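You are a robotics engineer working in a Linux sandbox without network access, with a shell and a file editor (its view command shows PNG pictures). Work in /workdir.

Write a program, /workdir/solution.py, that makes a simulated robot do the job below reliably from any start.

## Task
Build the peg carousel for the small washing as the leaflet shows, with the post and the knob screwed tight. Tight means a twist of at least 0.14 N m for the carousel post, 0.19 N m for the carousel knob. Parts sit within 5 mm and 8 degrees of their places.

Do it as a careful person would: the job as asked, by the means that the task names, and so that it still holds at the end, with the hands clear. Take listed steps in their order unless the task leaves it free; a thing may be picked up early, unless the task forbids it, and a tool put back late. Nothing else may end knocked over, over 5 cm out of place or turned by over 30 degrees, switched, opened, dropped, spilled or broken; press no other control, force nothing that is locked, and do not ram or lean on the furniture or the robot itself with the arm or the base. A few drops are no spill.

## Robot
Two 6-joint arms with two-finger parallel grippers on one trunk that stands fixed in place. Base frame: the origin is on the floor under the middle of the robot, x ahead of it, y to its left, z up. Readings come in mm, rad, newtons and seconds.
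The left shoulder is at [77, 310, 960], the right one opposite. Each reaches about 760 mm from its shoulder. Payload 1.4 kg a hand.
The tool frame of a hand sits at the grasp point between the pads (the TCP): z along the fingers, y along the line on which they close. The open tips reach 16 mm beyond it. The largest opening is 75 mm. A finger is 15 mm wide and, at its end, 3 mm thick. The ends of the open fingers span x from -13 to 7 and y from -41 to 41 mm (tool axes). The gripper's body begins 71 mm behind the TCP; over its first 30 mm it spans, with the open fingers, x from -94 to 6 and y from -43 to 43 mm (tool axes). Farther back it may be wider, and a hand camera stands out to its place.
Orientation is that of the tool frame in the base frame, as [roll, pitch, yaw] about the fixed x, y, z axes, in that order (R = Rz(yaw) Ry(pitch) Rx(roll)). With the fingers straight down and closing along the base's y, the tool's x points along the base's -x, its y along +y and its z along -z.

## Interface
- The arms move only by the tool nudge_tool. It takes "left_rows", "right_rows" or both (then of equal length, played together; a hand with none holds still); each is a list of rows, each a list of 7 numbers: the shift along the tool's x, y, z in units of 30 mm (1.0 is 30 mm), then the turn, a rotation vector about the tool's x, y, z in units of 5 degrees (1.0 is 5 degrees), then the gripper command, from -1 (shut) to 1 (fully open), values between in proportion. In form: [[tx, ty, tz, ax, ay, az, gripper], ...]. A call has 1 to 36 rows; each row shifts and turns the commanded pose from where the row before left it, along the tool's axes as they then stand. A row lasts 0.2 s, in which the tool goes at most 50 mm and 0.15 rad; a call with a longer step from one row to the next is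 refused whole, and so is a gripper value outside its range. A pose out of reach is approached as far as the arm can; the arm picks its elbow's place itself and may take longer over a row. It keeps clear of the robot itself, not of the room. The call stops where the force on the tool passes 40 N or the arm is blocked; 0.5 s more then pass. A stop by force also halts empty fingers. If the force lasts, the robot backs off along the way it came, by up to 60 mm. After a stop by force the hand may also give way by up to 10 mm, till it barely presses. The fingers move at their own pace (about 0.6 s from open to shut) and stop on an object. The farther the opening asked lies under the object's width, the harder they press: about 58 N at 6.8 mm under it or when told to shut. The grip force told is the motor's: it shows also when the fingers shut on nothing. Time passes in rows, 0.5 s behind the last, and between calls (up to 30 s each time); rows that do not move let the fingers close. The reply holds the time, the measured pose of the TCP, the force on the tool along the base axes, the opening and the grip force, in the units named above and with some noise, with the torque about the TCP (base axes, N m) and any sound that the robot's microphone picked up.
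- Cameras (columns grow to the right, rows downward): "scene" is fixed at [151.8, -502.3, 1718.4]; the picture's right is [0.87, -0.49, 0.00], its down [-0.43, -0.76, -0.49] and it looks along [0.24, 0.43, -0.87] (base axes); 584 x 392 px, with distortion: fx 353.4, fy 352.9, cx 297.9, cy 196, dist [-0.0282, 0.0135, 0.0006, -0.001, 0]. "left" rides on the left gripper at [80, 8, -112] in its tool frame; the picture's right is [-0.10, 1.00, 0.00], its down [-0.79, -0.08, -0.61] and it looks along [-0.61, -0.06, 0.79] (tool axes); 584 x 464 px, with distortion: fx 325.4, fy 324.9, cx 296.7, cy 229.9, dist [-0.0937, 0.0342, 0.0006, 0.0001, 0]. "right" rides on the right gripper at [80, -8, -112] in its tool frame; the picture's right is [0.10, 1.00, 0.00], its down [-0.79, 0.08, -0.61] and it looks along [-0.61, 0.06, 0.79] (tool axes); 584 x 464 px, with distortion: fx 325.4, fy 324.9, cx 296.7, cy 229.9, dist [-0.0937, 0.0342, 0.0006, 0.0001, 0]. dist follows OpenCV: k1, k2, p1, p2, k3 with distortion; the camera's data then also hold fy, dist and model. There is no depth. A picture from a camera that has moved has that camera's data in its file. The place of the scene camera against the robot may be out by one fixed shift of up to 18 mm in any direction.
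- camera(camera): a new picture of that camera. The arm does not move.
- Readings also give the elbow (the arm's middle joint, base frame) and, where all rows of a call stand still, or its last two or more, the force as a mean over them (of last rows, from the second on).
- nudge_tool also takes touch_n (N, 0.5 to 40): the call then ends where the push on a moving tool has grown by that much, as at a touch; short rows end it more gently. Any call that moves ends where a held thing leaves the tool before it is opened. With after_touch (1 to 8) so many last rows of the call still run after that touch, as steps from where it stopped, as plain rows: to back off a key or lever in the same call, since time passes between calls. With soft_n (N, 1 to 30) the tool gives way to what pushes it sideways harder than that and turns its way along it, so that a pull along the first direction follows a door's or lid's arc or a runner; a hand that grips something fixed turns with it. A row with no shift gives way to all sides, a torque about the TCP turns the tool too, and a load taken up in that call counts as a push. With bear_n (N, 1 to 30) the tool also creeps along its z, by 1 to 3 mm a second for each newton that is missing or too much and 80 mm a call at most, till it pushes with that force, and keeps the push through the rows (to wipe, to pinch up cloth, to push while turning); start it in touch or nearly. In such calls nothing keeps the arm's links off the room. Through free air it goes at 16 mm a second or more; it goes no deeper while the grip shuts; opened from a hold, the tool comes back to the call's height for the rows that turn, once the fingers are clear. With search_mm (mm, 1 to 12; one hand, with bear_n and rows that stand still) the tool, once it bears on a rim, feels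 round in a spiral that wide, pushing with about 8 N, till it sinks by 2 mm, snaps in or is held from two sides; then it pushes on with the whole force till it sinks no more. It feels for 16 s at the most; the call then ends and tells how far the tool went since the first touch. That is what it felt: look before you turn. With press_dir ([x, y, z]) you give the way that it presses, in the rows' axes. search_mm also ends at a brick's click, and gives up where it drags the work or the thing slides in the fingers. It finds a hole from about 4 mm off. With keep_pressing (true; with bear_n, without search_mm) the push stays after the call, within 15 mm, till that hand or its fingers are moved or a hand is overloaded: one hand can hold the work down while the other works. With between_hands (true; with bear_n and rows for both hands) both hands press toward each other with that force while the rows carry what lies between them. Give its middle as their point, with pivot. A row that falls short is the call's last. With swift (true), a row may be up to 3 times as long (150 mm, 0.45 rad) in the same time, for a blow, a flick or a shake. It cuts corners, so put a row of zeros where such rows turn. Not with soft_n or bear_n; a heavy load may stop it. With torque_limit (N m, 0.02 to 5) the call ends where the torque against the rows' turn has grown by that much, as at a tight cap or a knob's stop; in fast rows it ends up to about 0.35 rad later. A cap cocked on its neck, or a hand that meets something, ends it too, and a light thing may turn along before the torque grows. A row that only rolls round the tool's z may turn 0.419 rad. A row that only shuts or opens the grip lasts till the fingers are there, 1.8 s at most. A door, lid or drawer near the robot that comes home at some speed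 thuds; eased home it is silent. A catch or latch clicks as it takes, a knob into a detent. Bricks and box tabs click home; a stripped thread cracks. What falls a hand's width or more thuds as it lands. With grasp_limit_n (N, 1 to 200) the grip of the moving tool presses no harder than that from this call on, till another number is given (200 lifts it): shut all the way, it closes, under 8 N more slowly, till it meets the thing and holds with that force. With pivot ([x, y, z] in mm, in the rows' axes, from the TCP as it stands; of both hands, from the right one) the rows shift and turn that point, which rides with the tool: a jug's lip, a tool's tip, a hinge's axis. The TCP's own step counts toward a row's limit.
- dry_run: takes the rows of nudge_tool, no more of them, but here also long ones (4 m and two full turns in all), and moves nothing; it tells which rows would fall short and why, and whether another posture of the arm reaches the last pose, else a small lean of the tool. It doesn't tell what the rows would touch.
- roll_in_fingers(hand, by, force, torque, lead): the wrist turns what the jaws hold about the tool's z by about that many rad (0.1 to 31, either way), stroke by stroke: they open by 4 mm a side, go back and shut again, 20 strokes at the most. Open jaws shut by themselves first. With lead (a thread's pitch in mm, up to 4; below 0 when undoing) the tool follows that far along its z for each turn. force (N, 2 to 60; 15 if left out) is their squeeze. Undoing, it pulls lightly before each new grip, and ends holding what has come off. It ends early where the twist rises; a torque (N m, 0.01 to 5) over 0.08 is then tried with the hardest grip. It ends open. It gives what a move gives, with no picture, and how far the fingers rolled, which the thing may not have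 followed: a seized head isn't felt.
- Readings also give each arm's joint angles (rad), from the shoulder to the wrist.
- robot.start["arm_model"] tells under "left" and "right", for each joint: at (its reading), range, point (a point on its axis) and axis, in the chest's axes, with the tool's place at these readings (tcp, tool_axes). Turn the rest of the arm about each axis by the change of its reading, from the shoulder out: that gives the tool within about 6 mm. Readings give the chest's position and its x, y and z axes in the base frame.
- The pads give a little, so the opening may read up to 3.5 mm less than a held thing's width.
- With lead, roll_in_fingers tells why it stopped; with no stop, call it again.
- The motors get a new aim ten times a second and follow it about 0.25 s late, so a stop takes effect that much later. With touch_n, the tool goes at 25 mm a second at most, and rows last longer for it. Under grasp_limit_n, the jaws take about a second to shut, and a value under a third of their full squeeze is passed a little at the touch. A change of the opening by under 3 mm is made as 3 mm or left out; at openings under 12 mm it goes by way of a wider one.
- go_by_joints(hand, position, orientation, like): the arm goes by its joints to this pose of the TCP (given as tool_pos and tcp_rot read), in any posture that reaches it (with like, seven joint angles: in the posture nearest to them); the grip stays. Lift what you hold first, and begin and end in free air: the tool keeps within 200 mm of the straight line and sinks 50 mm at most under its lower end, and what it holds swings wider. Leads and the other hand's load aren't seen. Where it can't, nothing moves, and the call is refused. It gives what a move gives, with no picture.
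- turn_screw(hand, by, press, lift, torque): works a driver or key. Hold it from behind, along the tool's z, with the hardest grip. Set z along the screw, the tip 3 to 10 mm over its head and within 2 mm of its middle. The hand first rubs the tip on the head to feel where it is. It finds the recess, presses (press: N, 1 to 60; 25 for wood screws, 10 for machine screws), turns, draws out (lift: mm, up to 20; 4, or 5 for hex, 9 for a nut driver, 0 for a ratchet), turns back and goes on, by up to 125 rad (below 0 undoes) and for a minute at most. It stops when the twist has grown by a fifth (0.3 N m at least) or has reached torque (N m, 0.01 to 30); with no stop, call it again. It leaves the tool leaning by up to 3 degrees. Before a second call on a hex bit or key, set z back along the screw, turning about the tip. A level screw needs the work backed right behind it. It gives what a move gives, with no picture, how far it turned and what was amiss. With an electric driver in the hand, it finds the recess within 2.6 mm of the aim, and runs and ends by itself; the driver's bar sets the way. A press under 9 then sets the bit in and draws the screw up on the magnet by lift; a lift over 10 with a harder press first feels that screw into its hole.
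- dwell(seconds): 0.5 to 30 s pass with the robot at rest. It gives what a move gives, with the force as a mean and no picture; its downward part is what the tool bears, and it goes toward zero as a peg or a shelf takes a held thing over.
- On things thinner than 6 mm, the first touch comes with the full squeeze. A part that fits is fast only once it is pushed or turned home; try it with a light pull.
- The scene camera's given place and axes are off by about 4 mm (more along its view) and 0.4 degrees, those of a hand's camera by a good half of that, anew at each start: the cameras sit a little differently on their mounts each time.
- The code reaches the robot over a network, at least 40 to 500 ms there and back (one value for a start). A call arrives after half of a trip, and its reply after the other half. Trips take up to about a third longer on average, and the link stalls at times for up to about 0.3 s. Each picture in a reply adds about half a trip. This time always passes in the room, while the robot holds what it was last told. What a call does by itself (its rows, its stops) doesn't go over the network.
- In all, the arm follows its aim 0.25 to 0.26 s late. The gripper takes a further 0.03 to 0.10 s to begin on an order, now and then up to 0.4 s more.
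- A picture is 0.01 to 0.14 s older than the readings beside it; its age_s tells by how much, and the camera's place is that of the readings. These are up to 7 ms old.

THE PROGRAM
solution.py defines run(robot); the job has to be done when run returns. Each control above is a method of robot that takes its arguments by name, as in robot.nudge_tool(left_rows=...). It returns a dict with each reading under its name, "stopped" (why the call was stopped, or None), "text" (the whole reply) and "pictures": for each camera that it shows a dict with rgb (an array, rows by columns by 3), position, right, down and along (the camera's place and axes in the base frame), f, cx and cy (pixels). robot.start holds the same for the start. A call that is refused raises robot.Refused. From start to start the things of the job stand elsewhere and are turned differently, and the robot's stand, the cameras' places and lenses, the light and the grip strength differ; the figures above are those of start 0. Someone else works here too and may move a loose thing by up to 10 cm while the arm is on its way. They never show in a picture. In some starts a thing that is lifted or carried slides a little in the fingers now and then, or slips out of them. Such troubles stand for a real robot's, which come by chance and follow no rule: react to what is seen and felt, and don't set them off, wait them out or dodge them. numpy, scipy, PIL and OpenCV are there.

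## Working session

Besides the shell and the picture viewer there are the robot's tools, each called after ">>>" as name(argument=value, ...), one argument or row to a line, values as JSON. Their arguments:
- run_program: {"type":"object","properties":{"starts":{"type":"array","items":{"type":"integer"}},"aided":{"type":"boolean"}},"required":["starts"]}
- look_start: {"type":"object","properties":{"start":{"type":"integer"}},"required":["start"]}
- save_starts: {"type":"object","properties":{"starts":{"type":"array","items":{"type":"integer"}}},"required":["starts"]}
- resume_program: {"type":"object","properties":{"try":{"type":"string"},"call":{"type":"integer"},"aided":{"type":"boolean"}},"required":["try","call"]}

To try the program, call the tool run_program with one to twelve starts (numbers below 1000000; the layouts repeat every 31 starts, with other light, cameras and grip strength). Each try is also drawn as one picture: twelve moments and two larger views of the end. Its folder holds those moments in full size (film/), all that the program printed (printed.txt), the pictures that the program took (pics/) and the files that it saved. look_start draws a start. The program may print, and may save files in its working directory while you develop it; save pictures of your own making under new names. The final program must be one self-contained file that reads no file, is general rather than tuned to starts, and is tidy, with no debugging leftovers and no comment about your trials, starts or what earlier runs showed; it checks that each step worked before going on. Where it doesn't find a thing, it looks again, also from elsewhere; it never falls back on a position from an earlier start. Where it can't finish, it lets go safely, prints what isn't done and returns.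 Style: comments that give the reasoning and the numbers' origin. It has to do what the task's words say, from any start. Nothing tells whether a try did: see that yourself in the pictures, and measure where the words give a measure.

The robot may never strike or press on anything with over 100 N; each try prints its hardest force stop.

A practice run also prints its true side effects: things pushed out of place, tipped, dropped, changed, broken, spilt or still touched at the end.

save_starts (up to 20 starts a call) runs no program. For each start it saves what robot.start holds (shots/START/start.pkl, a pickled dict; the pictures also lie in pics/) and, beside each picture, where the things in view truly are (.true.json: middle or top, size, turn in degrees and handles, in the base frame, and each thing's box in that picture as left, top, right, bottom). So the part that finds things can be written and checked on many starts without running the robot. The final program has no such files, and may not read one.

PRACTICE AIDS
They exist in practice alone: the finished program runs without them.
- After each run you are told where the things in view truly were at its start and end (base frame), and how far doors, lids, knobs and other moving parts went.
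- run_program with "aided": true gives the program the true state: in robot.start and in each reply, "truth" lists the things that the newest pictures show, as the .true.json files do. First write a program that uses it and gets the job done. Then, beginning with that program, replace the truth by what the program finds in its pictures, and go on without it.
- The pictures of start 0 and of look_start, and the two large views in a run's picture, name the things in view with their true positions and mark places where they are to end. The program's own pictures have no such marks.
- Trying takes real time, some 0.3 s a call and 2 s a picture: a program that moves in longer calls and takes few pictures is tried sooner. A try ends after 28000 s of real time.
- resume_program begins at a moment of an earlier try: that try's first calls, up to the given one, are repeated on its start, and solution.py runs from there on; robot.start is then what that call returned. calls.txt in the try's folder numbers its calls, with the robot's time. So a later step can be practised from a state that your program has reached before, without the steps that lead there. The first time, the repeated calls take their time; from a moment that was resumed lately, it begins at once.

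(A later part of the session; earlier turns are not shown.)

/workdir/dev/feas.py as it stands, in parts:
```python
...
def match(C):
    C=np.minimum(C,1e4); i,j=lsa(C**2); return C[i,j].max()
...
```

```bash
cd /workdir/dev; cat src/g_moves.py
```

```text
# --------------------------------------------------------------------------- taking and fitting

# For each round part: the width that is gripped, the height (on the part) of the fingers' lowest
# corner, and how far beyond the TCP the pads meet the part's axis.
ROUND_GRIPS = {"foot": (6.2, 24.8, 12.5), "post": (14, 162, 2), "hub": (24, 29, 8), "disc": (36, 4.5, 12),
               "knob": (34, 3, 9), "peg": (21, 48.5, 10)}
# For each part: how far it is drawn up to come free, how high over its seat it can be carried in, and
# how high over its seat the close fit begins.
HEIGHTS = {"foot": (5, 5, 0), "dish": (30, 30, 4), "post": (60, 32, 2), "hub": (25, 72, 52), "arm": (35, 36, 22),
           "disc": (20, 34, 10), "knob": (25, 22, 2), "peg": (38, 62, 50)}
HOLDER_DEPTHS = {"post": 40, "peg": 23.8}  # these stand in holders on their tray
BACK = at(z=-32)  # so far a hand stays back along its fingers before it takes and after it lets go
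DISH_SLANT = 24.4  # its wall goes out by 10 mm in 22 mm
AHEAD_RAYS = ((12, 0), (28, 0))
SIDE_RAYS = AHEAD_RAYS + ((18, -25), (18, 25))


def leading_point(kind):
    """The point of a part that goes into its seat first."""
    return np.array([TENON_X * (kind == "arm"), 0, 0])


def round_grip(kind, heading, pitch, depth=None):
    _, floor, usual = ROUND_GRIPS[kind]
    depth = depth or usual
    height = floor + (16 - depth) * np.cos(pitch * DEG) + 6 * abs(np.sin(pitch * DEG))
    return at(z=height) @ pointing(heading, pitch) @ at(z=-depth)


class Grasp:
    """A hand's pose T in a part's frame, the width that it meets there and how wide it opens for it.

    Where the hand can only get there leaning, it comes at the pose first; the pads then turn the part true.
    """

    def __init__(self, T, width, cost, first=None, spare=16):
        self.T, self.width, self.cost, self.opening = T, width, cost + 3 * (16 - spare), width + spare
        self.first = T if first is None else first


def grasps(kind, lying):
    """The ways to take a part. Steep hands see more and hang their camera higher; a dropped part may lie in a tight spot."""
    found = []
    if kind == "arm" and lying:  # across the bar's height; the fingers' lowest corner stays 1 mm over the floor
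        for side, heading, x, pitch, spare in itertools.product((-90, 90), (0, 180), (-10, 22), range(-50, 51, 10), (16, 8)):
            depth = 16 - (5.5 - 6.5 * abs(np.sin(pitch * DEG))) / np.cos(pitch * DEG)
            T = at(x, 0, 28.3) @ turn(x=side) @ pointing(heading, pitch) @ at(z=-depth)
            found.append(Grasp(T, 11.4, abs(pitch), spare=spare))
    elif kind == "arm":
        for heading, x, pitch, lean in itertools.product((0, 180), (-15, 10), range(-20, 51, 10), (0, -6, 6, -12, 12)):
            T = at(x, 0, 28) @ pointing(heading, pitch) @ at(z=-8)
            found.append(Grasp(T, 9.7, abs(pitch) + 5 * abs(lean) + x / 5, at(z=28) @ turn(x=lean) @ at(z=-28) @ T))
    elif kind == "dish":
        for pitch, heading, s in itertools.product(range(0, 61, 10), range(0, 360, 15), (-1, 1)):
            T = at(yaw=heading) @ at(0, s * 61.5, 15.5) @ turn(x=-s * DISH_SLANT) @ pointing(0, pitch) @ at(z=-11)
            found.append(Grasp(T, 2.9, pitch))
    elif lying:  # slanting, so that the hand is over the table before and over the part after; the other ways re-lay it
        lower = {"post": [(50, 22), (115, 22)], "peg": [(22, 11.4)]}  # mm under the usual grip, and the width there
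        spots = [(0, ROUND_GRIPS[kind][0])] + lower.get(kind, [])
        for (down, width), pitch, heading, lean, spare in itertools.product(
                spots, range(-120, 121, 10), range(0, 360, 90), (0, -12, 12), (16, 8)):
            if abs(pitch) >= 60 or not down:
                T = at(z=-down) @ round_grip(kind, heading + lean, pitch, 11.5)
                found.append(Grasp(T, width, abs(pitch) + 2 * abs(lean) + down, spare=spare))
    else:  # over the low parts the camera only just clears the trays' holders, so these get more choice
        headings = np.arange(0, 360, 7.5 if kind in ("knob", "disc") else 15)
        for pitch, heading, rise in itertools.product((0, 10, 20, *range(30, 61, 5)), headings, (0, 6) if kind == "knob" else (0,)):
            found.append(Grasp(at(z=rise) @ round_grip(kind, heading, pitch), ROUND_GRIPS[kind][0], pitch + 5 * rise))
    return found


def strain(hand, poses, spare=0.04):
    """A cost that grows towards the joints' ends, infinite out of reach: the worst of some tool poses (or arrays)."""
    q = hand.world.rough_joints(hand.side, np.array(poses))
    room = hand.world.joint_room(hand.side, q)
    cost = 2 / np.maximum(room, 0.04) + 8 * q[..., 5] ** 2 + 15 * q[..., 4] ** 2 + 40 * np.maximum(1.1 - q[..., 2], 0) ** 2
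    # A part may sit 2 degrees or 5 mm off in the fingers. That takes 0.08 rad of a joint's room, and more
    # where the elbow is nearly straight or the wrist is bent far aside.
    give = np.minimum(room * np.minimum(2 * np.cos(q[..., 4]), 1), 0.4 * (q[..., 2] - JOINT_LOW[2]))
    cost += 1400 * np.clip(0.08 - give, 0, 0.05)
    return np.where(room > spare, cost, np.inf).max(0)


class Target:
    """Where a part is to go: a seat in a parent's frame (the base frame for None), once the hub is spun so far."""

    def __init__(self, world, parent, seat, spin=0, cost=0, lean=0):
        self.parent, self.seat, self.spin, self.cost = parent, seat, spin, cost
        self.lean = turn(x=lean)  # the part goes in leaning, within the play of its fit
        self.T = seat if parent is None else world.spun(parent, spin) @ seat @ self.lean
        self.drawbacks = {}  # an extra cost for each hand, once it is worked out


def view_poses(side, distance, pitch, rays):
    """Tool poses from which a camera sees the origin, with the directions of these views and what they cost.

    rays tell where in the picture it may show, as angles from the fingers' direction: up (from 35 degrees
    on the gripper is in the way) and to the side.
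    """
    found = []
    for turned, tipped, far, (up, aside) in itertools.product(range(-105, 106, 15), range(0, 51, 10), (1, 1.25, 1.6, 2.1), rays):
        ray = (turn(y=-up) @ turn(x=aside))[:3, 2]
        T = pointing(turned, tipped) @ at(*-MOUNTS[side][:3, 3] - far * distance * ray)
        found.append((T, T[:3, :3] @ ray, 0.7 * abs(tipped + up - 20 - pitch) + 70 * far + 0.4 * abs(aside)))
    return [np.array(column) for column in zip(*found)]


class Mover:
    """Takes parts and fits them onto or into others."""

    def __init__(self, robot):
        self.rig = Rig(robot)
        self.world, self.hands = self.rig.world, self.rig.hands
        self.failures = 0  # of the present step
        self.misses = []  # the hands and places of its failed insertions

    def whim(self, shape=None):
        """An extra cost by chance that grows with each failure of a step, so that another way is tried."""
        return self.rig.random.uniform(0, 25 * self.failures, shape)

    def costs(self, hand, things, targets):
        """For each thing: its grasps, and the cost of carrying it to each of targets with each of them."""
        lift, drop, _ = HEIGHTS[things[0].kind]
        putting = {}
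        for thing in things:
            ways = cached(grasps, thing.kind, thing.lies())
            if thing.lies() not in putting:
                T = np.array(targets)[:, None] @ np.array([grasp.T for grasp in ways])
                putting[thing.lies()] = strain(hand, (T, T @ BACK, at(z=drop) @ T)) + [grasp.cost for grasp in ways]
            T = thing.T @ np.array([grasp.first for grasp in ways])
            yield thing, ways, putting[thing.lies()] + strain(hand, (T, T @ BACK, at(z=lift) @ T))

    def drawback(self, hand, target, kind, grip):
        """What it costs to fit a part that is gripped so where that has failed, or where no camera can watch from the side."""
        if hand not in target.drawbacks and target.parent:
            _, drop, rim = HEIGHTS[kind]
            point, T = apply(target.T, leading_point(kind) + rim * UP), raised(target.T, drop) @ grip
            views = self.views(hand.other, point, 190, 40, SIDE_RAYS)
            blind = not any(self.clear_views(hand.other, views, Room(hand.other, (), [hand.joints(T)], target.spin)))
            target.drawbacks[hand] = 200 * blind + 150 * sum(h is hand and apart(P, target.T) < 40 for h, P in self.misses)
        return target.drawbacks.get(hand, 0)

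    def plan(self, things, targets, ignore=()):
        """The easiest (hand, thing, grasp, target) that is in reach and clear at both ends; None if there is none."""
        lift, drop, _ = HEIGHTS[things[0].kind]
        options, rooms, known = [], {}, {}
        for hand in self.hands.values():
            for thing, ways, costs in self.costs(hand, things, [target.T for target in targets]):
                costs = costs + [[target.cost] for target in targets] + self.whim(costs.shape)
                options += [(costs[k, g], hand, thing, ways[g], targets[k]) for k, g in np.argwhere(costs < np.inf)]

        def cramp(hand, grasp, place):
            """A cost for little room at a thing or a target, infinite for none; the part may sit some mm off in the fingers."""
            if (hand, grasp, place) not in known:
                taking = isinstance(place, Thing)
                T, height = (place.T @ grasp.first, lift) if taking else (raised(place.T, 3) @ grasp.T, drop)
                if (hand, place) not in rooms:
                    rooms[hand, place] = Room(hand, [*ignore, *([place] if taking else things)], (), 0 if taking else place.spin)
                local, gap = cached(hand_balls, round(grasp.opening if taking else grasp.width + 16)), 3
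                for P in (T, T @ BACK, raised(T, height / 2), raised(T, height)):
                    gap = min(gap, rooms[hand, place].clearance(hand.joints(P), local)) if gap > 0.5 else gap
                known[hand, grasp, place] = (3 - gap) * (4 if taking else 12) if gap > 0.5 else np.inf
            return known[hand, grasp, place]

        least, best = np.inf, None
        for cost, hand, thing, grasp, target in sorted(options, key=lambda o: o[0]):
            if cost >= least or len(known) > 4000:  # each check takes some ms
                break
            for place in (thing, target):
                cost += cramp(hand, grasp, place) if cost + target.drawbacks.get(hand, 0) < least else np.inf
            if cost < least and (cost := cost + self.drawback(hand, target, thing.kind, grasp.T)) < least:
                least, best = cost, (hand, thing, grasp, target)
        note("plan", least, best and (best[0].side, best[1].kind, "grasp", best[2].cost, "spin", best[3].spin), len(known))
        return best

    def park(self, hand):
        """Takes a hand out of the other's way, to its own side."""
        s = 1 if hand.side == "left" else -1
        T = pose(pointing(s * 35, 15)[:3, :3], (260, s * 480, 1020))
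        if apart(hand.tool(), T) > 40:
            hand.travel(T, None if hand.held else 75)

    def make_way(self, hand):
        """Parks the other hand; this one goes first where it is in the way of that."""
        try:
            self.park(hand.other)
        except NoWay:
            self.park(hand)
            self.park(hand.other)

    def go(self, hand, T, opening=None, berth=300):
        """Travels to T. The other hand is parked first if it is within berth of that place or blocks the way."""
        if np.linalg.norm(hand.other.tool()[:3, 3] - T[:3, 3]) > berth:
            with contextlib.suppress(NoWay):
                return hand.travel(T, opening)
        self.make_way(hand)
        hand.travel(T, opening)

    def approach(self, hand, thing, grasp):
        """Brings the open fingers round a thing, looking twice on the way."""
        self.go(hand, thing.T @ grasp.first @ BACK, grasp.opening)
        self.rig.look([hand], thing)
        seen = thing.sight
        if seen:
            hand.arrive(thing.T @ grasp.first @ at(z=-20), onward=hand.tool()[:3, 2])
            self.rig.look([hand], thing)
        if not seen or thing.doubted:
            thing.doubted = not thing.fitted
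            raise Trouble(f"the {thing.kind} isn't where it was")
        if hand.slide(thing.T @ grasp.first, 7):
            raise Trouble("the hand met something")

    def grip(self, hand, thing, grasp):
        self.approach(hand, thing, grasp)
        # The pads pass on up to 1.5 times their squeeze, should a peg catch in its holder.
        hand.set_opening(0, **({"grasp_limit_n": 40} if thing.kind == "peg" else {}))
        if abs(hand.reading("opening") - grasp.width + 1) > 3.2:
            thing.doubted = True
            raise Trouble(f"the fingers missed the {thing.kind}")
        hand.width, hand.home = grasp.width, inv(self.world.one("peg tray").T) @ thing.T
        thing.T = thing.T @ grasp.first @ inv(grasp.T)
        self.world.take(thing, hand.side, spread(0.7, 1.5))

    def take(self, hand, thing, grasp):
        free = thing.T[2, 3] + HEIGHTS[thing.kind][0]
        self.grip(hand, thing, grasp)
        hand.slide(raised(hand.tool(), HEIGHTS[thing.kind][0]), 7)
        self.world.loosen([thing], spread(0.5, 1.5), np.eye(4))
        self.look_at_load(hand, [hand])
        if thing.kind in HOLDER_DEPTHS and (slid := free - self.world.place(thing)[2, 3]) > 7:  # it would drag the tray along
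            hand.slide(raised(hand.tool(), slid), 7)
        note("in hand", to_step(grasp.T @ thing.T) / [1, 1, 1, DEG, DEG, DEG])

    def look_at_load(self, hand, eyes, *focus):
        if not hand.holds():
            raise Trouble(f"the {hand.held.kind} slipped out of the fingers")
        return self.rig.look(eyes, *focus)

    def let_go(self, hand):
        hand.set_opening(hand.width + 16)
        hand.slide(hand.tool() @ BACK)

    def set_down(self, hand, T):
        """Puts what a hand holds down at a rest pose."""
        thing, lift = hand.held, HEIGHTS[hand.held.kind][0]
        self.go(hand, raised(T, lift + 5) @ inv(thing.T))
        for _ in range(2):
            self.look_at_load(hand, [hand])
            hand.arrive(raised(T, lift - 8) @ inv(thing.T), thing.T[:3, 3])
        hand.slide(T @ inv(thing.T), 5, touch_n=8)
        self.leave(hand, T)

    def leave(self, hand, T):
        """Lets go of a part that rests at T."""
        thing = hand.held
        self.world.reset(thing, T, spread([2, 2, 0.5], [1.5, 1.5, 3 if thing.kind in YAW_SIGMA or tilt_of(T) > 45 else 0.01]))
        self.let_go(hand)
        self.rig.look([hand], thing)
        thing.doubted = not thing.sight

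    def give_back(self, hand):
        """Puts what a hand holds back where it was; failing that, at a free place that the hand gets to."""
        thing, tray = hand.held, self.world.one("peg tray")
        with contextlib.suppress(NoWay):
            if thing.kind not in HOLDER_DEPTHS or tilt_of(hand.home) > 45:
                return self.set_down(hand, tray.T @ hand.home)
            Insertion(self, hand, Target(self.world, tray, hand.home), HEIGHTS[thing.kind][0], HOLDER_DEPTHS[thing.kind]).run()
            return self.leave(hand, tray.T @ hand.home)
        rests = [at(yaw=yaw) @ rest for rest, _ in RESTS[thing.kind] for yaw in range(0, 360, 45)]
        for T in sorted(self.free_places(thing, rests, 60), key=lambda T: strain(hand, [T @ inv(thing.T)]))[:40]:
            q = hand.joints(T @ inv(thing.T))
            if joint_room(q) > 0.02 and Room(hand, (), ()).clearance(q, cached(hand_balls, round(hand.width + 16))) > 0:
                with contextlib.suppress(NoWay):
                    return self.set_down(hand, T)
        raise NoWay(f"the {thing.kind} can't be put down")

    def views(self, hand, point, distance, pitch, rays=AHEAD_RAYS):
        """(cost, tool pose, direction) for the views of a point from about that distance and pitch that are in reach."""
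        poses, directions, costs = cached(view_poses, hand.side, distance, pitch, rays)
        frame = at(*point, bearing(point - BASES[hand.side]))
        costs = costs + strain(hand, [frame @ poses]) + self.whim(len(costs))
        return [(costs[k], frame @ poses[k], frame[:3, :3] @ directions[k]) for k in np.flatnonzero(costs < np.inf)]

    @staticmethod
    def clear_views(hand, views, room):
        local = hand.outline(75)
        return (view for view in sorted(views, key=lambda v: v[0]) if room.clearance(hand.joints(view[1]), local) > 18)

    @staticmethod
    def take_view(hand, views):
        for _, T, ray in itertools.islice(views, 5):
            with contextlib.suppress(NoWay):
                if np.abs(to_step(inv(hand.tool()) @ T) * [1, 1, 1, 150, 150, 150]).max() > 10 or hand.asked < 75:
                    hand.travel(T, 75)
                return ray
        raise NoWay("no camera can get a view")

    def watch(self, hand, point, distance, pitch=0, heading=None):
        """Brings a hand's camera to where it sees a point from about that distance, pitch and heading."""
        heading = bearing(point - BASES[hand.side]) if heading is None else heading
        views = [(cost + 0.6 * abs(wrap(bearing(ray) - heading)), T, ray) for cost, T, ray in self.views(hand, point, distance, pitch)]
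        self.take_view(hand, self.clear_views(hand, views, Room(hand)))

    def witness(self, hand, poses, points, across):
        """Brings a camera to where it sees these points crosswise to another view, and tells its direction.

        The other hand will work at these poses; the points have to show with it at the first.
        """
        world, other, middle = self.world, hand.other, points.mean(0)
        joints = [other.joints(T) for T in poses]
        links = link_balls(*world.true_chain(other.side, joints[0])[1:])
        bodies = [(cached(hand_outline, round(other.reading("opening"))), poses[0])]
        bodies += [(t.shape, t.T) for t in world.things if t.fitted]

        def with_sight(cost, T, ray):
            back = inv(T @ world.mount(hand.side))
            hiding = [(shape, back @ P) for shape, P in bodies + [(cached(hand_outline, 75), T)]]
            shown = len(unhidden(apply(back, points), hiding)) / len(points)
            behind_arm = (cdist(np.linspace(inv(back)[:3, 3], middle, 12), links[:, :3]) < links[:, 3]).any()
            return cost + 150 * (1 - shown) + 500 * behind_arm, T, ray

        views = self.views(hand, middle, 190, 40, SIDE_RAYS)
        views = [(cost + 200 * (across @ ray) ** 2, T, ray) for cost, T, ray in views]
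        views = itertools.islice(self.clear_views(hand, views, Room(hand, others=joints + [world.joints[other.side]])), 40)
        return self.take_view(hand, sorted(itertools.starmap(with_sight, views), key=lambda v: v[0]))

    def plan_spin(self, angle):
        """(hand, arm, grasp, angle) for a free hand to turn the hub by as much of that angle as one sweep allows, or None."""
        world, axis = self.world, at(*self.world.one("hub").T[:3, 3])
        angles = np.linspace(0, angle, 2 + int(abs(angle) / 4))
        turns = np.array([axis @ at(yaw=a) @ inv(axis) for a in angles])
        options = []
        for hand, arm, grasp in itertools.product(self.hands.values(), world.all("arm", fitted=True), cached(grasps, "arm", False)):
            if np.allclose(grasp.first, grasp.T) and not hand.held:
                T = turns @ arm.T @ grasp.T
                costs = np.maximum.accumulate(strain(hand, (T, T @ BACK)))
                options += [(cost + grasp.cost - 2 * abs(angles[k]) + self.whim(), k, hand, arm, grasp) for k, cost in enumerate(costs)
                            if cost < np.inf and (abs(angles[k]) > 20 or k == len(angles) - 1)]
        for _, k, hand, arm, grasp in sorted(options, key=lambda o: o[0])[:600]:
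            local = cached(hand_balls, round(grasp.opening))
            if all(Room(hand, [arm], (), angles[i]).clearance(hand.joints(turns[i] @ arm.T @ grasp.T @ back), local) > 2
                   for i in (0, k, k // 2) for back in (np.eye(4), BACK)):
                return hand, arm, grasp, angles[k]
        return None

    def spin(self, angle):
        """Turns the hub towards that angle: open fingers take a fitted arm round."""
        world, plan = self.world, self.plan_spin(angle)
        if plan is None:
            raise NoWay("no hand can turn the hub")
        note("spin", angle, plan[3], plan[0].side)
        hand, arm, grasp, angle = plan
        self.approach(hand, arm, grasp)
        hand.set_opening(grasp.width + 5)
        axis = at(*world.one("hub").T[:3, 3])
        hand.glide([axis @ at(yaw=angle * t) @ inv(axis) @ arm.T @ grasp.T for t in eased(3 + int(abs(angle) / 4))])
        if world.all("knob", fitted=True):  # the clamp keeps the arm 4 degrees aside; the way back includes the fingers' slack
            hand.slide(axis @ at(yaw=5.5) @ inv(axis) @ hand.tool(), 3)
        world.loosen(world.rotor(), spread(0, [0, 0, 2]), axis, at(yaw=angle))
        hand.width = grasp.width
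        self.let_go(hand)
        world.shaken(0.5)
        self.rig.look([hand], arm, world.one("hub"))
        note("spun", yaw_of(world.one("hub").T))

    def free_places(self, thing, rests, step):
        """Poses on a grid at which a thing could rest, 12 mm from all else and within the span of the trays."""
        world = self.world
        corners = np.concatenate([apply(t.T, t.shape.corners) for t in world.things if t.kind in TRAYS])
        low, high = corners.min(0)[:2], corners.max(0)[:2]
        bodies = [(t.shape, inv(world.place(t))) for t in world.things if t is not thing]
        for x, y, rest in itertools.product(np.arange(low[0], high[0], step), np.arange(low[1], high[1], step), rests):
            T = at(x, y, world.floor(np.array([x, y, 0]))) @ rest
            points = apply(T, thing.shape.skin[::1 + len(thing.shape.skin) // 60])
            points[:, 2] = np.maximum(points[:, 2], T[2, 3] - rest[2, 3] + 12)  # the floor itself is no obstacle
            if (points[:, :2] > low).all() and all(
                    shape.beyond(apply(back, points), 12) or shape.distance(apply(back, points)).min() > 12 for shape, back in bodies):
                yield T


class Insertion:
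    """Brings the part that a hand holds into its seat, while the other hand's camera watches from the side."""
    # Where it keeps landing on the rim, the pictures err; then the aim goes round by about the fit's play.
    ROUND = 0.7 * np.array([(0, 0), (1, 0), (-1, 0), (0, 1), (0, -1), (0, 0)])  # for the tries after the first

    def __init__(self, mover, hand, target, drop, rim):
        self.mover, self.world, self.hand, self.thing = mover, mover.world, hand, hand.held
        self.parent, self.seat, self.lean, self.drop, self.rim = target.parent, target.seat, target.lean, drop, rim
        self.hover = rim + (6 if self.thing.kind == "post" else 3)  # heights are known to 1 mm, the long post's to 2 mm
        self.level = max(rim - 3, 0)  # the way down turns the part a little; at this height it stands true
        self.lead = leading_point(self.thing.kind)
        self.slack = 3.5 if self.thing.kind == "peg" else 1.5  # a finger may meet the eye; the peg falls home when let go
        # The post and the foot are plain and soon hidden, so the parts on them stand in for them.
        self.guides = [self.parent] + [t for t in self.world.carousel() if t.kind in UNMISTAKABLE and t is not self.parent
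                                       and self.parent.kind in ("foot", "post")]
        self.aside = np.zeros(2)  # is added to the aim
        self.eyes, self.view = [hand], None  # the best camera first, and the direction of the other hand's view
        self.pictures = []  # the newest

    def over(self, height):
        """The tool pose with the part that high over its seat."""
        return self.parent.T @ raised(self.seat, height) @ at(*self.aside) @ self.lean @ inv(self.thing.T)

    def look(self, eyes):
        """Tells how far the leading point is from its seated place."""
        for hands in (eyes, self.eyes):
            self.pictures = self.mover.look_at_load(self.hand, hands, *self.guides, self.thing)
            if self.thing.sight:
                return apply(inv(self.parent.T @ self.seat) @ self.world.place(self.thing), self.lead) - self.lead
        raise Trouble(f"the {self.thing.kind} can't be made out in the fingers")

    def check_turn(self):
        """A wrong turn of a peg also fits, only worse; the right one leads by 0.1 or more where it shows at all."""
        merits = self.world.turn_merits(self.pictures[0], self.eyes[0].side, self.mover.rig.openings(), self.thing)
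        note("turn", merits)
        if merits.max() > max(merits[np.abs(PEG_TURNS) < 20].max() + 0.07, 0.7):
            self.world.twist(self.thing, PEG_TURNS[merits.argmax()])
            raise Trouble("the peg sits turned in the fingers")

    def new_view(self):
        T, skin = self.over(self.hover), self.thing.shape.skin
        points = apply(T @ self.thing.T, skin[np.argsort(np.linalg.norm(skin - self.lead, axis=1))[:24]])
        across = points.mean(0) - (T @ self.world.mount(self.hand.side))[:3, 3] if self.view is None else self.view
        with contextlib.suppress(NoWay):
            self.view = self.mover.witness(self.hand.other, [T, self.over(self.drop), self.over(0), self.over(0) @ BACK],
                                           points, across / np.linalg.norm(across))
            self.eyes = [self.hand.other, self.hand]
        note("view", self.view)

    def carry_in(self):
        self.mover.go(self.hand, self.over(self.drop), berth=0)
        self.new_view()
        if self.view is None:
            self.mover.park(self.hand.other)
        self.world.loosen([self.thing], spread([1, 0.1, 1], [0.3, 2, 0.3]), np.eye(4))  # it may have slid between the pads
        self.look(self.eyes)
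        if not any(guide.sight for guide in self.guides):
            raise Trouble(f"the place for the {self.thing.kind} can't be made out")
        if self.thing.kind == "peg":
            self.check_turn()

    def align(self):
        """Practises the way down, ending over the rim, till the arm and the pictures agree on it."""
        for count in range(5):
            first = self.hand.arrivals == 0  # it may end 8 mm low
            self.hand.arrive(self.over(self.level), apply(self.thing.T, self.lead), short=self.hover - self.level + 7 * first)
            miss = self.look(self.eyes if count < 2 or self.thing.kind == "post" else self.eyes[-1:])
            if self.thing.kind == "post" and count < 2:  # its own hand's camera looks along it, so it takes two side views
                self.new_view()
                miss = self.look(self.eyes[:1])
            note("hover", miss, "aside", self.aside)
            if np.linalg.norm(miss[:2] - self.aside) < 0.65 and abs(miss[2] - self.hover) < 1.5 and not first:
                return
        if np.linalg.norm(miss - np.r_[self.aside, self.hover]) > 3.5:
            raise Trouble(f"the {self.thing.kind} can't be lined up")

    def enter(self):
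        """Creeps past the rim, and goes on to the seat if it is in. Tells where the part got to.

        Any other move turns some joints back, which shifts a part by up to 5 mm unless its seat guides it.
        """
        self.hand.creep(self.over(self.level), self.hover - self.level, 0.5 if self.rim > 6 else 2 + (self.hover - self.rim) / 3)
        if self.rim > 6:  # a push of 5 mm is about 10 N; the hub rocks by 3 mm under a peg
            self.hand.slide(self.over(self.rim - (7 if self.thing.kind == "peg" else 5)), 3)
            if self.thing.kind == "peg":
                self.world.shaken(0)
        miss = self.look(self.eyes[:1])
        if self.thing.kind == "post":
            self.new_view()
            miss = self.look(self.eyes[:1])
        note("probe", miss, self.hand.reading("contact_force"))
        for push in range(3):
            if self.slack < miss[2] < self.rim - (4 if push else 2.2):
                self.hand.slide(self.over(self.slack - 3 - push), 5, touch_n=8 + 2 * push)
                miss = self.look(self.eyes[:1])
                note("pushed", miss, self.hand.reading("contact_force"))
        return miss

    def run(self):
        self.carry_in()
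        drift = np.zeros(2)  # how far from its aim the part lands
        for tries, offset in enumerate(self.ROUND):
            self.align()
            miss = self.enter()
            if miss[2] < self.slack and np.linalg.norm(miss[:2]) < (6 if self.rim > 6 else 2.5):
                return
            self.hand.slide(self.over(self.rim + 10), 5)
            drift += 0.4 * (np.clip(miss[:2] - self.aside, -1.5, 1.5) - drift)
            self.aside = offset - drift
            self.world.loosen([self.thing], spread(0.3, [0.1, 1.5, 0.1]), np.eye(4))  # a push turns it between the pads
            self.world.shaken(0.3, 1)
            if tries % 2 and self.thing.kind != "post":
                self.new_view()
                if self.thing.kind == "peg":
                    self.look(self.eyes)
                    self.check_turn()
        raise Trouble(f"the {self.thing.kind} doesn't go in")
```

```bash
cd /workdir/dev; export OMP_NUM_THREADS=1; python3 - <<'E'
import re
s=open('t32.py').read()
s=s.replace("""n=[int(re.match(r'\\[(\\d+)',l)[1]) for l in open(d+'/log.txt') if 'SURVEY' in l]""","""n=[int(re.match(r'\\[(\\d+)',l)[1]) for l in open(d+'/log.txt') if l[0]=='[' and ('SURVEY' in l or 'EXC' in l)]""")
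open('t32.py','w').write(s)
E
time python3 t32.py 040_start165 | cut -c1-160 | awk 'NR<8 || NR>42' & (python3 t32.py 040_start172 | tail -1; python3 t32.py 040_start180 | tail -1); wait; cat /workdir/runs/040_start180/printed.txt; grep -n -B6 -A3 "fell short" /workdir/runs/040_start180/log.txt | cut -c1-220 | head -40
```

```text
[([  1., 132.]), ([-40.,  97.]), ([ 85., 116.])][] 040_start172 things 20 chi 1.0 rel 7.6 abs 15 doubted 0 (31s)
[([  1., 137.]), ([-40.,  98.]), ([ 85., 116.])][] 040_start180 things 20 chi 0.6 rel 2.0 abs 8 doubted 0 (30s)
right [0 0 0 0] 0 [] [0. 0. 0. 0. 0. 0. 0. 0. 0.]
right [0 0 0 0] 0 [] [ 0. -0. -0. -0.  0.  0.  0.  0.  0.]
right [ 4.   1.2  4.7 16.7] 4 [] [  0.   -1.1  -0.2  -0.7  -0.1   2.3 -13.2  -6.4  -4.7]
right [ 5.   1.1  2.1 15.3] 5 [] [  0.4  -0.2  -0.3  -2.   -1.6   0.2 -24.5  -4.2  -4.8]
right [ 8.   1.5  6.9 26.3] 10 [] [  0.4  -0.7  -0.6  -2.6  -1.5   0.6 -29.3  -7.4  -2.8]
right [ 8.   1.2  2.  20.9] 10 [] [  0.5  -1.1   0.   -3.6  -1.8   0.2 -31.7  -6.8   1.5]
right [ 9.   1.1  1.7 21.3] 11 [] [  0.5  -1.1  -0.1  -3.7  -1.8   0.2 -32.6  -7.2   1.4]
right [16.   1.2  4.2 18.1] 20 [] [  0.   -1.4   0.1  -4.2  -2.   -0.1 -31.5  -3.5   4.1]
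right [16.   1.2  4.4 18.2] 20 [] [  0.1  -1.5  -0.   -4.1  -2.1  -0.2 -31.4  -3.4   3.7]
[([  0., 137.]), ([-40.,  97.]), ([ 85., 116.])][] 040_start165 things 20 chi 1.2 rel 4.4 abs 18 doubted 0 (65s)
layout 25 [('post', 1, 0.18), ('hub', 1, 0.45)]
fitting the post: the post slipped out of the fingers
tightening the post: the arm fell short of a pose
The post is tight at 0.39 N m.
fitting the hub: the hub slipped out of the fingers
fitting the hub: no hub is to be found where a hand can take it
fitting the hub: no hub is to be found where a hand can take it
fitting the hub: no hub is to be found where a hand can take it
fitting the hub: no hub is to be found where a hand can take it
EXC prog.Trouble: cap
Not done: fitting the hub and all after it.
1189s real, 780s robot, fitted 2
296-[241 537s] piece 1400.0 0.0 [0.03, -0.21, 0.04] [-2.5, -0.7, 2.3]
297-[242 538s] piece 1420.0 0.0 [-0.31, -0.37, 0.04] [-4.3, 1.4, 0.4]
298-[243 540s] piece 1440.0 0.01 [-0.33, -0.25, 0.05] [-5.0, 2.1, -0.9]
299-[244 541s] piece 1460.0 0.23 [-0.32, -0.07, 0.27] [2.7, 1.7, 5.6]
300-[245 542s] piece 1465.0 0.39 [-0.34, -0.16, 0.43] [-0.4, 3.3, 7.0]
301-[246 544s] TEXT ["left hand out of reach, approached as far as the arm can: row 1 (row 1: the arm can't take that pose from this posture; short by 0.0 mm and 0.052 rad)"] 
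302:[246 544s] TROUBLE the arm fell short of a pose
303-[249 549s] look 66 left fing 0.95/0.0 dish 0.96/1.3 hub 0.86/0.8 foot 0.85/0.1 post 0.87/1.1 peg 0.91/0.3
304-[249 549s] ===== tightening the post
305-[249 549s] strokes left 0 76.87 -103.13
real	1m6.351s
user	1m4.591s
sys	0m0.817s
```

View /workdir/runs/040_start180/film.png

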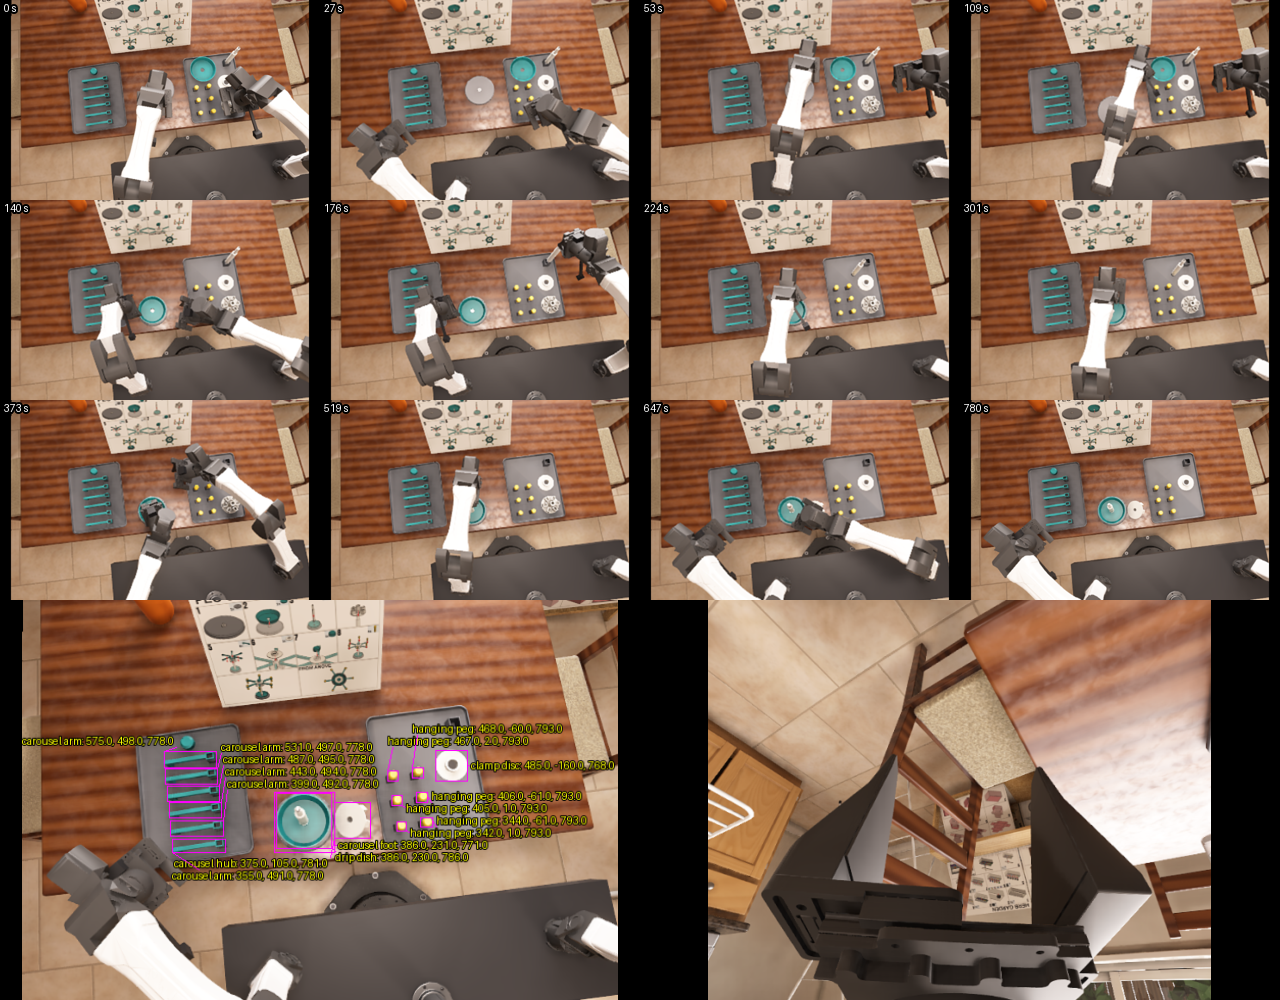

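```bash
cd /workdir/dev; cat src/f_hands.py
```

```text
# ------------------------------------------------------------------------------------- hands

def read_pose(reply, side):
    return pose(Rotation.from_euler("xyz", reply[side + "_tcp_rot"]).as_matrix(), reply[side + "_tool_pos"])


def eased(n):
    """n fractions of a way that begins and ends slowly."""
    t = np.arange(1, n + 1) / n
    return t - 0.7 * np.sin(2 * np.pi * t) / (2 * np.pi)


class Room:
    """What one hand has to keep clear of: the table, the things, the trunk and the other arm."""
    # The trunk: a beam up to this x and z, and the shoulders and the scene camera's mast as balls on it.
    BEAM = np.array([150, 895])
    TRUNK = np.array([(60, y, z, 45) for y in (-300, 300) for z in (920, 960, 1000)] + [(0, 0, z, 65) for z in range(930, 1600, 70)])

    def __init__(self, hand, ignore=(), others=None, spin=0):
        """others are the joint angles at which the other arm is to be reckoned with; its present ones by default."""
        self.world, self.side = hand.world, hand.side
        others = [self.world.joints[hand.other.side]] if others is None else others
        # The robot's own guard stops a hand some 40 mm short of the other one.
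        self.other = np.concatenate([self.TRUNK + [0, 0, 0, 10]] + [hand.other.balls(q) + [0, 0, 0, 45] for q in others])
        things = [t for t in self.world.things if t not in ignore and t.holder != self.side]
        self.bodies = [(t.shape, inv(self.world.spun(t, spin))) for t in things]

    def clearance(self, q, local):
        """The least gap (mm, up to 40) of an arm whose joints read q and whose hand is these balls."""
        T, points, axes = self.world.true_chain(self.side, q)
        links = link_balls(points, axes)
        centres, radii = np.r_[apply(T, local[:, :3]), links[:, :3]], np.r_[local[:, 3], links[:, 3]]
        gap = min(40.0, (centres[:, 2] - radii).min() - self.world.charted,
                  (np.linalg.norm(np.maximum(centres[:, ::2] - self.BEAM, 0), axis=1) - radii).min(),
                  (cdist(centres, self.other[:, :3]) - radii[:, None] - self.other[:, 3]).min())
        for shape, back in self.bodies:
            p = apply(back, centres)
            near = np.linalg.norm(np.maximum(np.maximum(shape.low - p, p - shape.high), 0), axis=1) - radii < gap
            if near.any():
                gap = min(gap, (shape.distance(p[near]) - radii[near]).min())
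        return gap


class Hand:
    """One arm. Its poses are true ones; the filter's errors turn them into what has to be commanded."""
    LAG = np.array([0.1, 0.22, 0.17, 0.6, 0.5, 0.55]) * DEG  # friction leaves a moving joint so far behind
    LEVERS = np.array([450, 450, 400, 250, 170, 100])  # mm that the hand goes for a rad of each joint

    def __init__(self, rig, side):
        self.rig, self.world, self.side = rig, rig.world, side
        self.command, self.sure = read_pose(rig.reply, side), False  # the robot's commanded pose
        self.asked = 75.0  # the opening that the fingers are told
        self.width, self.home = 0.0, None  # the width that they gripped last, and that thing's place from the peg tray
        self.idle_twists = [0.05]  # what it reads about the upright (N m) after turning a free screw
        self.way = np.zeros(6)  # the way (-1 to 1) that each joint is told to lead
        self.bias, self.arrivals, self.run_up = np.zeros(6), 0, None  # what the arrivals at this place have taught

    @property
    def other(self):
        return self.rig.hands["left" if self.side == "right" else "right"]

    @property
    def held(self):
        return next((t for t in self.world.things if t.holder == self.side), None)

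    def holds(self):
        """Whether the fingers still stand on a thing of the width that they took; the pads give by up to 3.5 mm."""
        return self.reading("opening") > max(self.width - 5, 0.6)

    def reading(self, name):
        return self.rig.reply[f"{self.side}_{name}"]

    def tool(self):
        return self.world.tool(self.side)

    def joints(self, T):
        return self.world.joints_for(self.side, T)

    def reaches(self, T, spare=0.02):
        return self.world.joint_room(self.side, self.joints(T)) > spare

    def outline(self, opening=None):
        """The hand's balls and those of its load, in the tool frame."""
        balls, load = cached(hand_balls, round(self.reading("opening") if opening is None else opening)), self.held
        return np.r_[balls, np.c_[apply(load.T, load.shape.skin), np.zeros(len(load.shape.skin))]] if load else balls

    def balls(self, q):
        """Fewer and larger balls, for the whole arm with its load when the joints read q."""
        T, points, axes = self.world.true_chain(self.side, q)
        local = self.outline()
        local = np.r_[local[local[:, 3] > 10][::2], local[local[:, 3] <= 10][::9] + [0, 0, 0, 6], [(-10, 0, -10, 20)]]
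        return np.r_[np.c_[apply(T, local[:, :3]), local[:, 3]], link_balls(points, axes)]

    # Commands

    def send(self, path, **options):
        """Plays these joint angles, one for each row, and tells why the robot stopped, if it did."""
        poses, last = [], self.command
        for q in path:
            poses += between(last, chain(self.side, q)[0], 46, 8)
            last = poses[-1]
        for first in range(0, len(poses), 36):
            rows = []
            for T in poses[first:first + 36]:
                step = to_step(inv(self.command) @ T)
                rows.append([float(v) for v in (*step[:3] / 30, *step[3:] / DEG / 5, self.asked / 37.5 - 1)])
                self.command = T
            reply = self.rig.call("nudge_tool", **{self.side + "_rows": rows}, **options)
            if reply["stopped"]:  # the robot then takes the measured pose for its command
                self.command, self.sure = read_pose(reply, self.side), False
                return reply["stopped"]
            if any(name.startswith(self.side + " hand out of reach") for name in reply):
                self.command = chain(self.side, self.world.joints[self.side] + self.bias + self.way * self.LAG)[0]
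                self.sure = False
                raise Trouble("the arm fell short of a pose")
        return None

    def step_to(self, q):
        """A short way by the joints. It ends twice as exactly as rows do, and sets the command that rows start from."""
        T = chain(self.side, q)[0]
        try:
            reply = self.rig.call("go_by_joints", hand=self.side, position=T[:3, 3].tolist(), like=self.reading("joint angles"),
                                  orientation=Rotation.from_matrix(T[:3, :3]).as_euler("xyz").tolist())
        except self.rig.robot.Refused:
            return self.send([q])
        self.command, self.sure = read_pose(reply, self.side) if reply["stopped"] else T, not reply["stopped"]
        return reply["stopped"]

    def settle(self):
        """The robot's command isn't told, so after a stop it is set anew."""
        if not self.sure:
            self.step_to(self.commanded())

    def commanded(self):
        return joints_for(self.side, self.command)

    def set_opening(self, opening, **options):
        self.asked = float(np.clip(opening, 0, 75))
        self.send([self.commanded()], **options)

    def glide(self, poses, **options):
        """Follows these poses, one for each row, with each joint told to lead by its friction's lag."""
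        path, last = [], self.commanded() - self.bias - self.way * self.LAG
        for T in poses:
            q = self.joints(T)
            self.way = np.clip(self.way + (q - last) / (0.15 * DEG), -1, 1)
            path.append(q + self.bias + self.way * self.LAG)
            last = q
        return self.send(path, **options)

    def aim(self):
        """The true pose that the command stands for."""
        return self.world.true_chain(self.side, self.commanded() - self.bias - self.way * self.LAG)[0]

    def slide(self, T, pace=12, **options):
        return self.glide(between(self.aim(), T, pace, pace / 3), **options)

    def arrive(self, T, point=(0, 0, 0), onward=-UP, short=0):
        """Brings a point of the tool frame along onward to so many mm short of its place at T, and learns from the miss.

        Only a joint that has been moving for a while lags by the same angle each time. So the run-up of
        12 mm also turns the tool about the point, in the way that moves even the idlest joint the most.
        """
        if np.abs((self.joints(moved(T, -short * onward)) - self.world.joints[self.side]) * self.LEVERS).max() > 70:
            self.travel(moved(T, -(short + 12) * onward))  # too far to go unchecked
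        if self.run_up is None:
            pivot = at(*apply(T, point))
            starts = self.world.rough_joints(self.side, np.array(
                [moved(pivot @ turn(*a) @ inv(pivot) @ T, -12 * onward) for a in itertools.product((-1.6, 0, 1.6), repeat=3)]))
            ways = self.world.rough_joints(self.side, T) - starts
            room = np.min([self.world.joint_room(self.side, starts + share * ways) for share in (-short / 12, 1.3)], 0)
            self.run_up = ways[np.argmax((np.abs(ways) / (self.LAG + 0.5 * DEG)).min(1) + np.minimum(room - 0.025, 0) * 100
                                         - np.abs(ways).max(1) / (20 * DEG))]
        q, self.way = self.joints(T) - short / 12 * self.run_up, np.sign(self.run_up)
        lead = self.way * self.LAG
        if self.send([q + self.bias - self.run_up - lead]) or self.step_to(q + self.bias + lead):
            raise Trouble("the hand met something")
        self.rig.call("dwell", seconds=0.6)  # that move replies while the arm still has 2 mm to go
        self.arrivals += 1
        self.bias = np.clip(self.bias + max(1 / self.arrivals, 0.4) * (q - self.world.joints[self.side]), -1.2 * DEG, 1.2 * DEG)

    def creep(self, T, short, beyond):
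        """Goes on from an arrival short of T to so many mm beyond it, in steps so small that the wrist keeps up."""
        q = self.joints(T) + self.bias + self.way * self.LAG
        for way in np.linspace(-short, beyond, int((short + beyond) / 0.8) + 2)[1:]:
            if self.step_to(q + way / 12 * self.run_up):
                raise Trouble("the hand met something")
        self.rig.call("dwell", seconds=0.5)

    # Ways through the room

    def waypoints(self, T):
        """Joint angles for poses near T: back along the fingers, higher up and farther in or out."""
        out = (T[:3, 3] - BASES[self.side]) * [1, 1, 0]
        radius = np.linalg.norm(out)
        shifts = [up * UP - inward * out / radius for up in (0, 35, 80, 140, 220) for inward in (-50, 0, 50, 110, 190)
                  if radius - inward > 170 and (up or inward)]
        for shift in shifts + [T[:3, :3] @ v for v in ((0, 0, -30), (0, 0, -70), (50, 0, -10), (-50, 0, -10))]:
            for pitch in (0, 15, 30, 45):
                q = self.joints(pose(rot(np.cross(out, UP) / radius * pitch * DEG) @ T[:3, :3], T[:3, 3] + shift))
                if self.world.joint_room(self.side, q) > 0.03:
                    yield q
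                    break

    def route(self, goal, room, scatter):
        """A short and roomy way to these joint angles as stretches (from, to, gaps on the way); None if there is none.

        It leads over the waypoints of both ends and so many poses that are scattered round them by chance.
        """
        local, ends = self.outline(), np.array([self.world.joints[self.side], goal])
        end_gaps = np.array([room.clearance(q, local) for q in ends])
        nodes = [*ends]
        for end, gap in zip(ends, end_gaps):
            nodes += [q for q in self.waypoints(self.world.true_chain(self.side, end)[0]) if room.clearance(q, local) > 12]
            near = (end + self.rig.random.normal(size=6) * size / self.LEVERS for size in np.tile((12, 25, 50, 90), 5 * scatter))
            nodes += itertools.islice((q for q in near if self.world.joint_room(self.side, q) > 0.02
                                       and room.clearance(q, local) > min(gap + 5, 14)), scatter)
        lengths = cdist(np.array(nodes) * self.LEVERS, np.array(nodes) * self.LEVERS) + 40  # a corner costs time
        cost, stretches = lengths + 80, {}  # a stretch that has been checked is preferred

        def toll(a, b):
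            """12 mm cover the arm's lag and swing, and 28 mm the map's errors too; the ends may be tighter."""
            way = np.linspace(a, b, int(np.linalg.norm((b - a) * self.LEVERS) / 14) + 3)
            far = cdist(way * self.LEVERS, ends * self.LEVERS)
            gaps = np.zeros(len(way))
            for i in np.argsort(-(np.arange(len(way)) * 0.618 % 1)):  # in scattered order, to meet an obstacle early
                gaps[i] = room.clearance(way[i], local)
                if gaps[i] < min(12, *(end_gaps - 1 + 0.1 * far[i])):
                    return np.inf, None
            wanted = np.minimum(28, (end_gaps + 0.35 * far).min(1))
            return 0.6 * np.sum(np.maximum(wanted - gaps, 0) ** 2), (a, b, gaps)

        while len(stretches) < 2500:
            length, before = dijkstra(cost, indices=1, return_predecessors=True)
            if np.isinf(length[0]):
                break
            path = [0]
            while path[-1] != 1:
                path.append(before[path[-1]])
            edges = list(itertools.pairwise(path))
            for edge in edges:
                if edge not in stretches:
                    extra, stretches[edge] = toll(*(nodes[i] for i in edge))
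                    cost[edge] = cost[edge[::-1]] = lengths[edge] + extra
                    if extra > 80:
                        break
            else:
                return [stretches[edge] for edge in edges]
        return None

    def travel(self, T, opening=None):
        """Goes to T by a clear way, slowly at corners and in tight places, with the narrower of both openings."""
        goal, room = self.joints(T), Room(self)
        if not self.reaches(T, 0) or room.clearance(goal, self.outline(opening)) < -3:
            raise NoWay("there is no room for the hand")
        self.settle()
        if opening is not None and opening < self.asked - 3:
            self.set_opening(opening)
        stretches = self.route(goal, room, 0) or self.route(goal, room, 40)
        if stretches is None:
            raise NoWay("there is no clear way for the hand")
        self.way, self.bias, self.arrivals, self.run_up = np.zeros(6), np.zeros(6), 0, None
        path = []
        for a, b, gaps in stretches:
            along = np.linspace(0, np.linalg.norm((b - a) * self.LEVERS) + 1e-6, len(gaps))
            limits = np.clip(1.6 * gaps, 10, 46)  # mm a row
            limits[[0, -1]] = 7
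            paces = np.sqrt((limits ** 2 + 20 * np.abs(along[:, None] - along)).min(1))  # 10 mm a row faster with each row
            times = np.r_[0, np.cumsum(2 * np.diff(along) / (paces[1:] + paces[:-1]))]
            rows = np.linspace(0, times[-1], int(times[-1]) + 2)[1:]
            path += [a + t * (b - a) for t in np.interp(rows, times, along / along[-1])]
        if self.send(path + [goal] * 2):  # a picture is up to 0.14 s old, and a long roll ends late
            raise Trouble("the hand met something")
        if opening is not None and opening > self.asked:
            self.set_opening(opening)


class Rig:
    """The robot's two hands and cameras, with the filter that is fed by them."""

    def __init__(self, robot):
        self.robot, self.reply, self.random = robot, robot.start, np.random.default_rng(0)
        self.world = World({side: joints_for(side, read_pose(self.reply, side)) for side in BASES})
        self.hands = {side: Hand(self, side) for side in BASES}
        self.offsets = {side: [] for side in BASES}
        for side in BASES:
            self.follow_camera(side, Picture(self.reply["pictures"][side]))

    def call(self, name, **arguments):
        self.reply = getattr(self.robot, name)(**arguments)
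        for side in BASES:
            self.world.follow(side, joints_for(side, read_pose(self.reply, side)))
        return self.reply

    def openings(self):
        return {side: hand.reading("opening") for side, hand in self.hands.items()}

    def follow_camera(self, side, picture):
        """A camera's place is the newest reading of its arm, but for a fixed offset of about 1 mm in the base frame."""
        T, read = picture.given @ inv(MOUNTS[side]), read_pose(self.reply, side)
        self.offsets[side].append(np.r_[read[:3, 3] - T[:3, 3], rotvec(read[:3, :3] @ T[:3, :3].T)])
        offset = np.median(self.offsets[side], 0)
        self.world.follow(side, joints_for(side, pose(rot(offset[3:]) @ T[:3, :3], T[:3, 3] + offset[:3])))

    def shoot(self, hand):
        picture = Picture(self.robot.camera(camera=hand.side)["pictures"][hand.side])
        self.follow_camera(hand.side, picture)
        return picture

    def look(self, hands, *focus, most=8):
        """Takes a picture with each hand and fits what they show; a thing is in sight if any of them shows it."""
        sights, pictures = {}, [self.shoot(hand) for hand in hands]
        for hand, picture in zip(hands, pictures):
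            self.world.see(picture, hand.side, self.openings(), focus, most)
            sights.update({t: t.sight or sights.get(t, False) for t in self.world.things if t.sight is not None})
        for thing, sight in sights.items():
            thing.sight = sight
        return pictures
```

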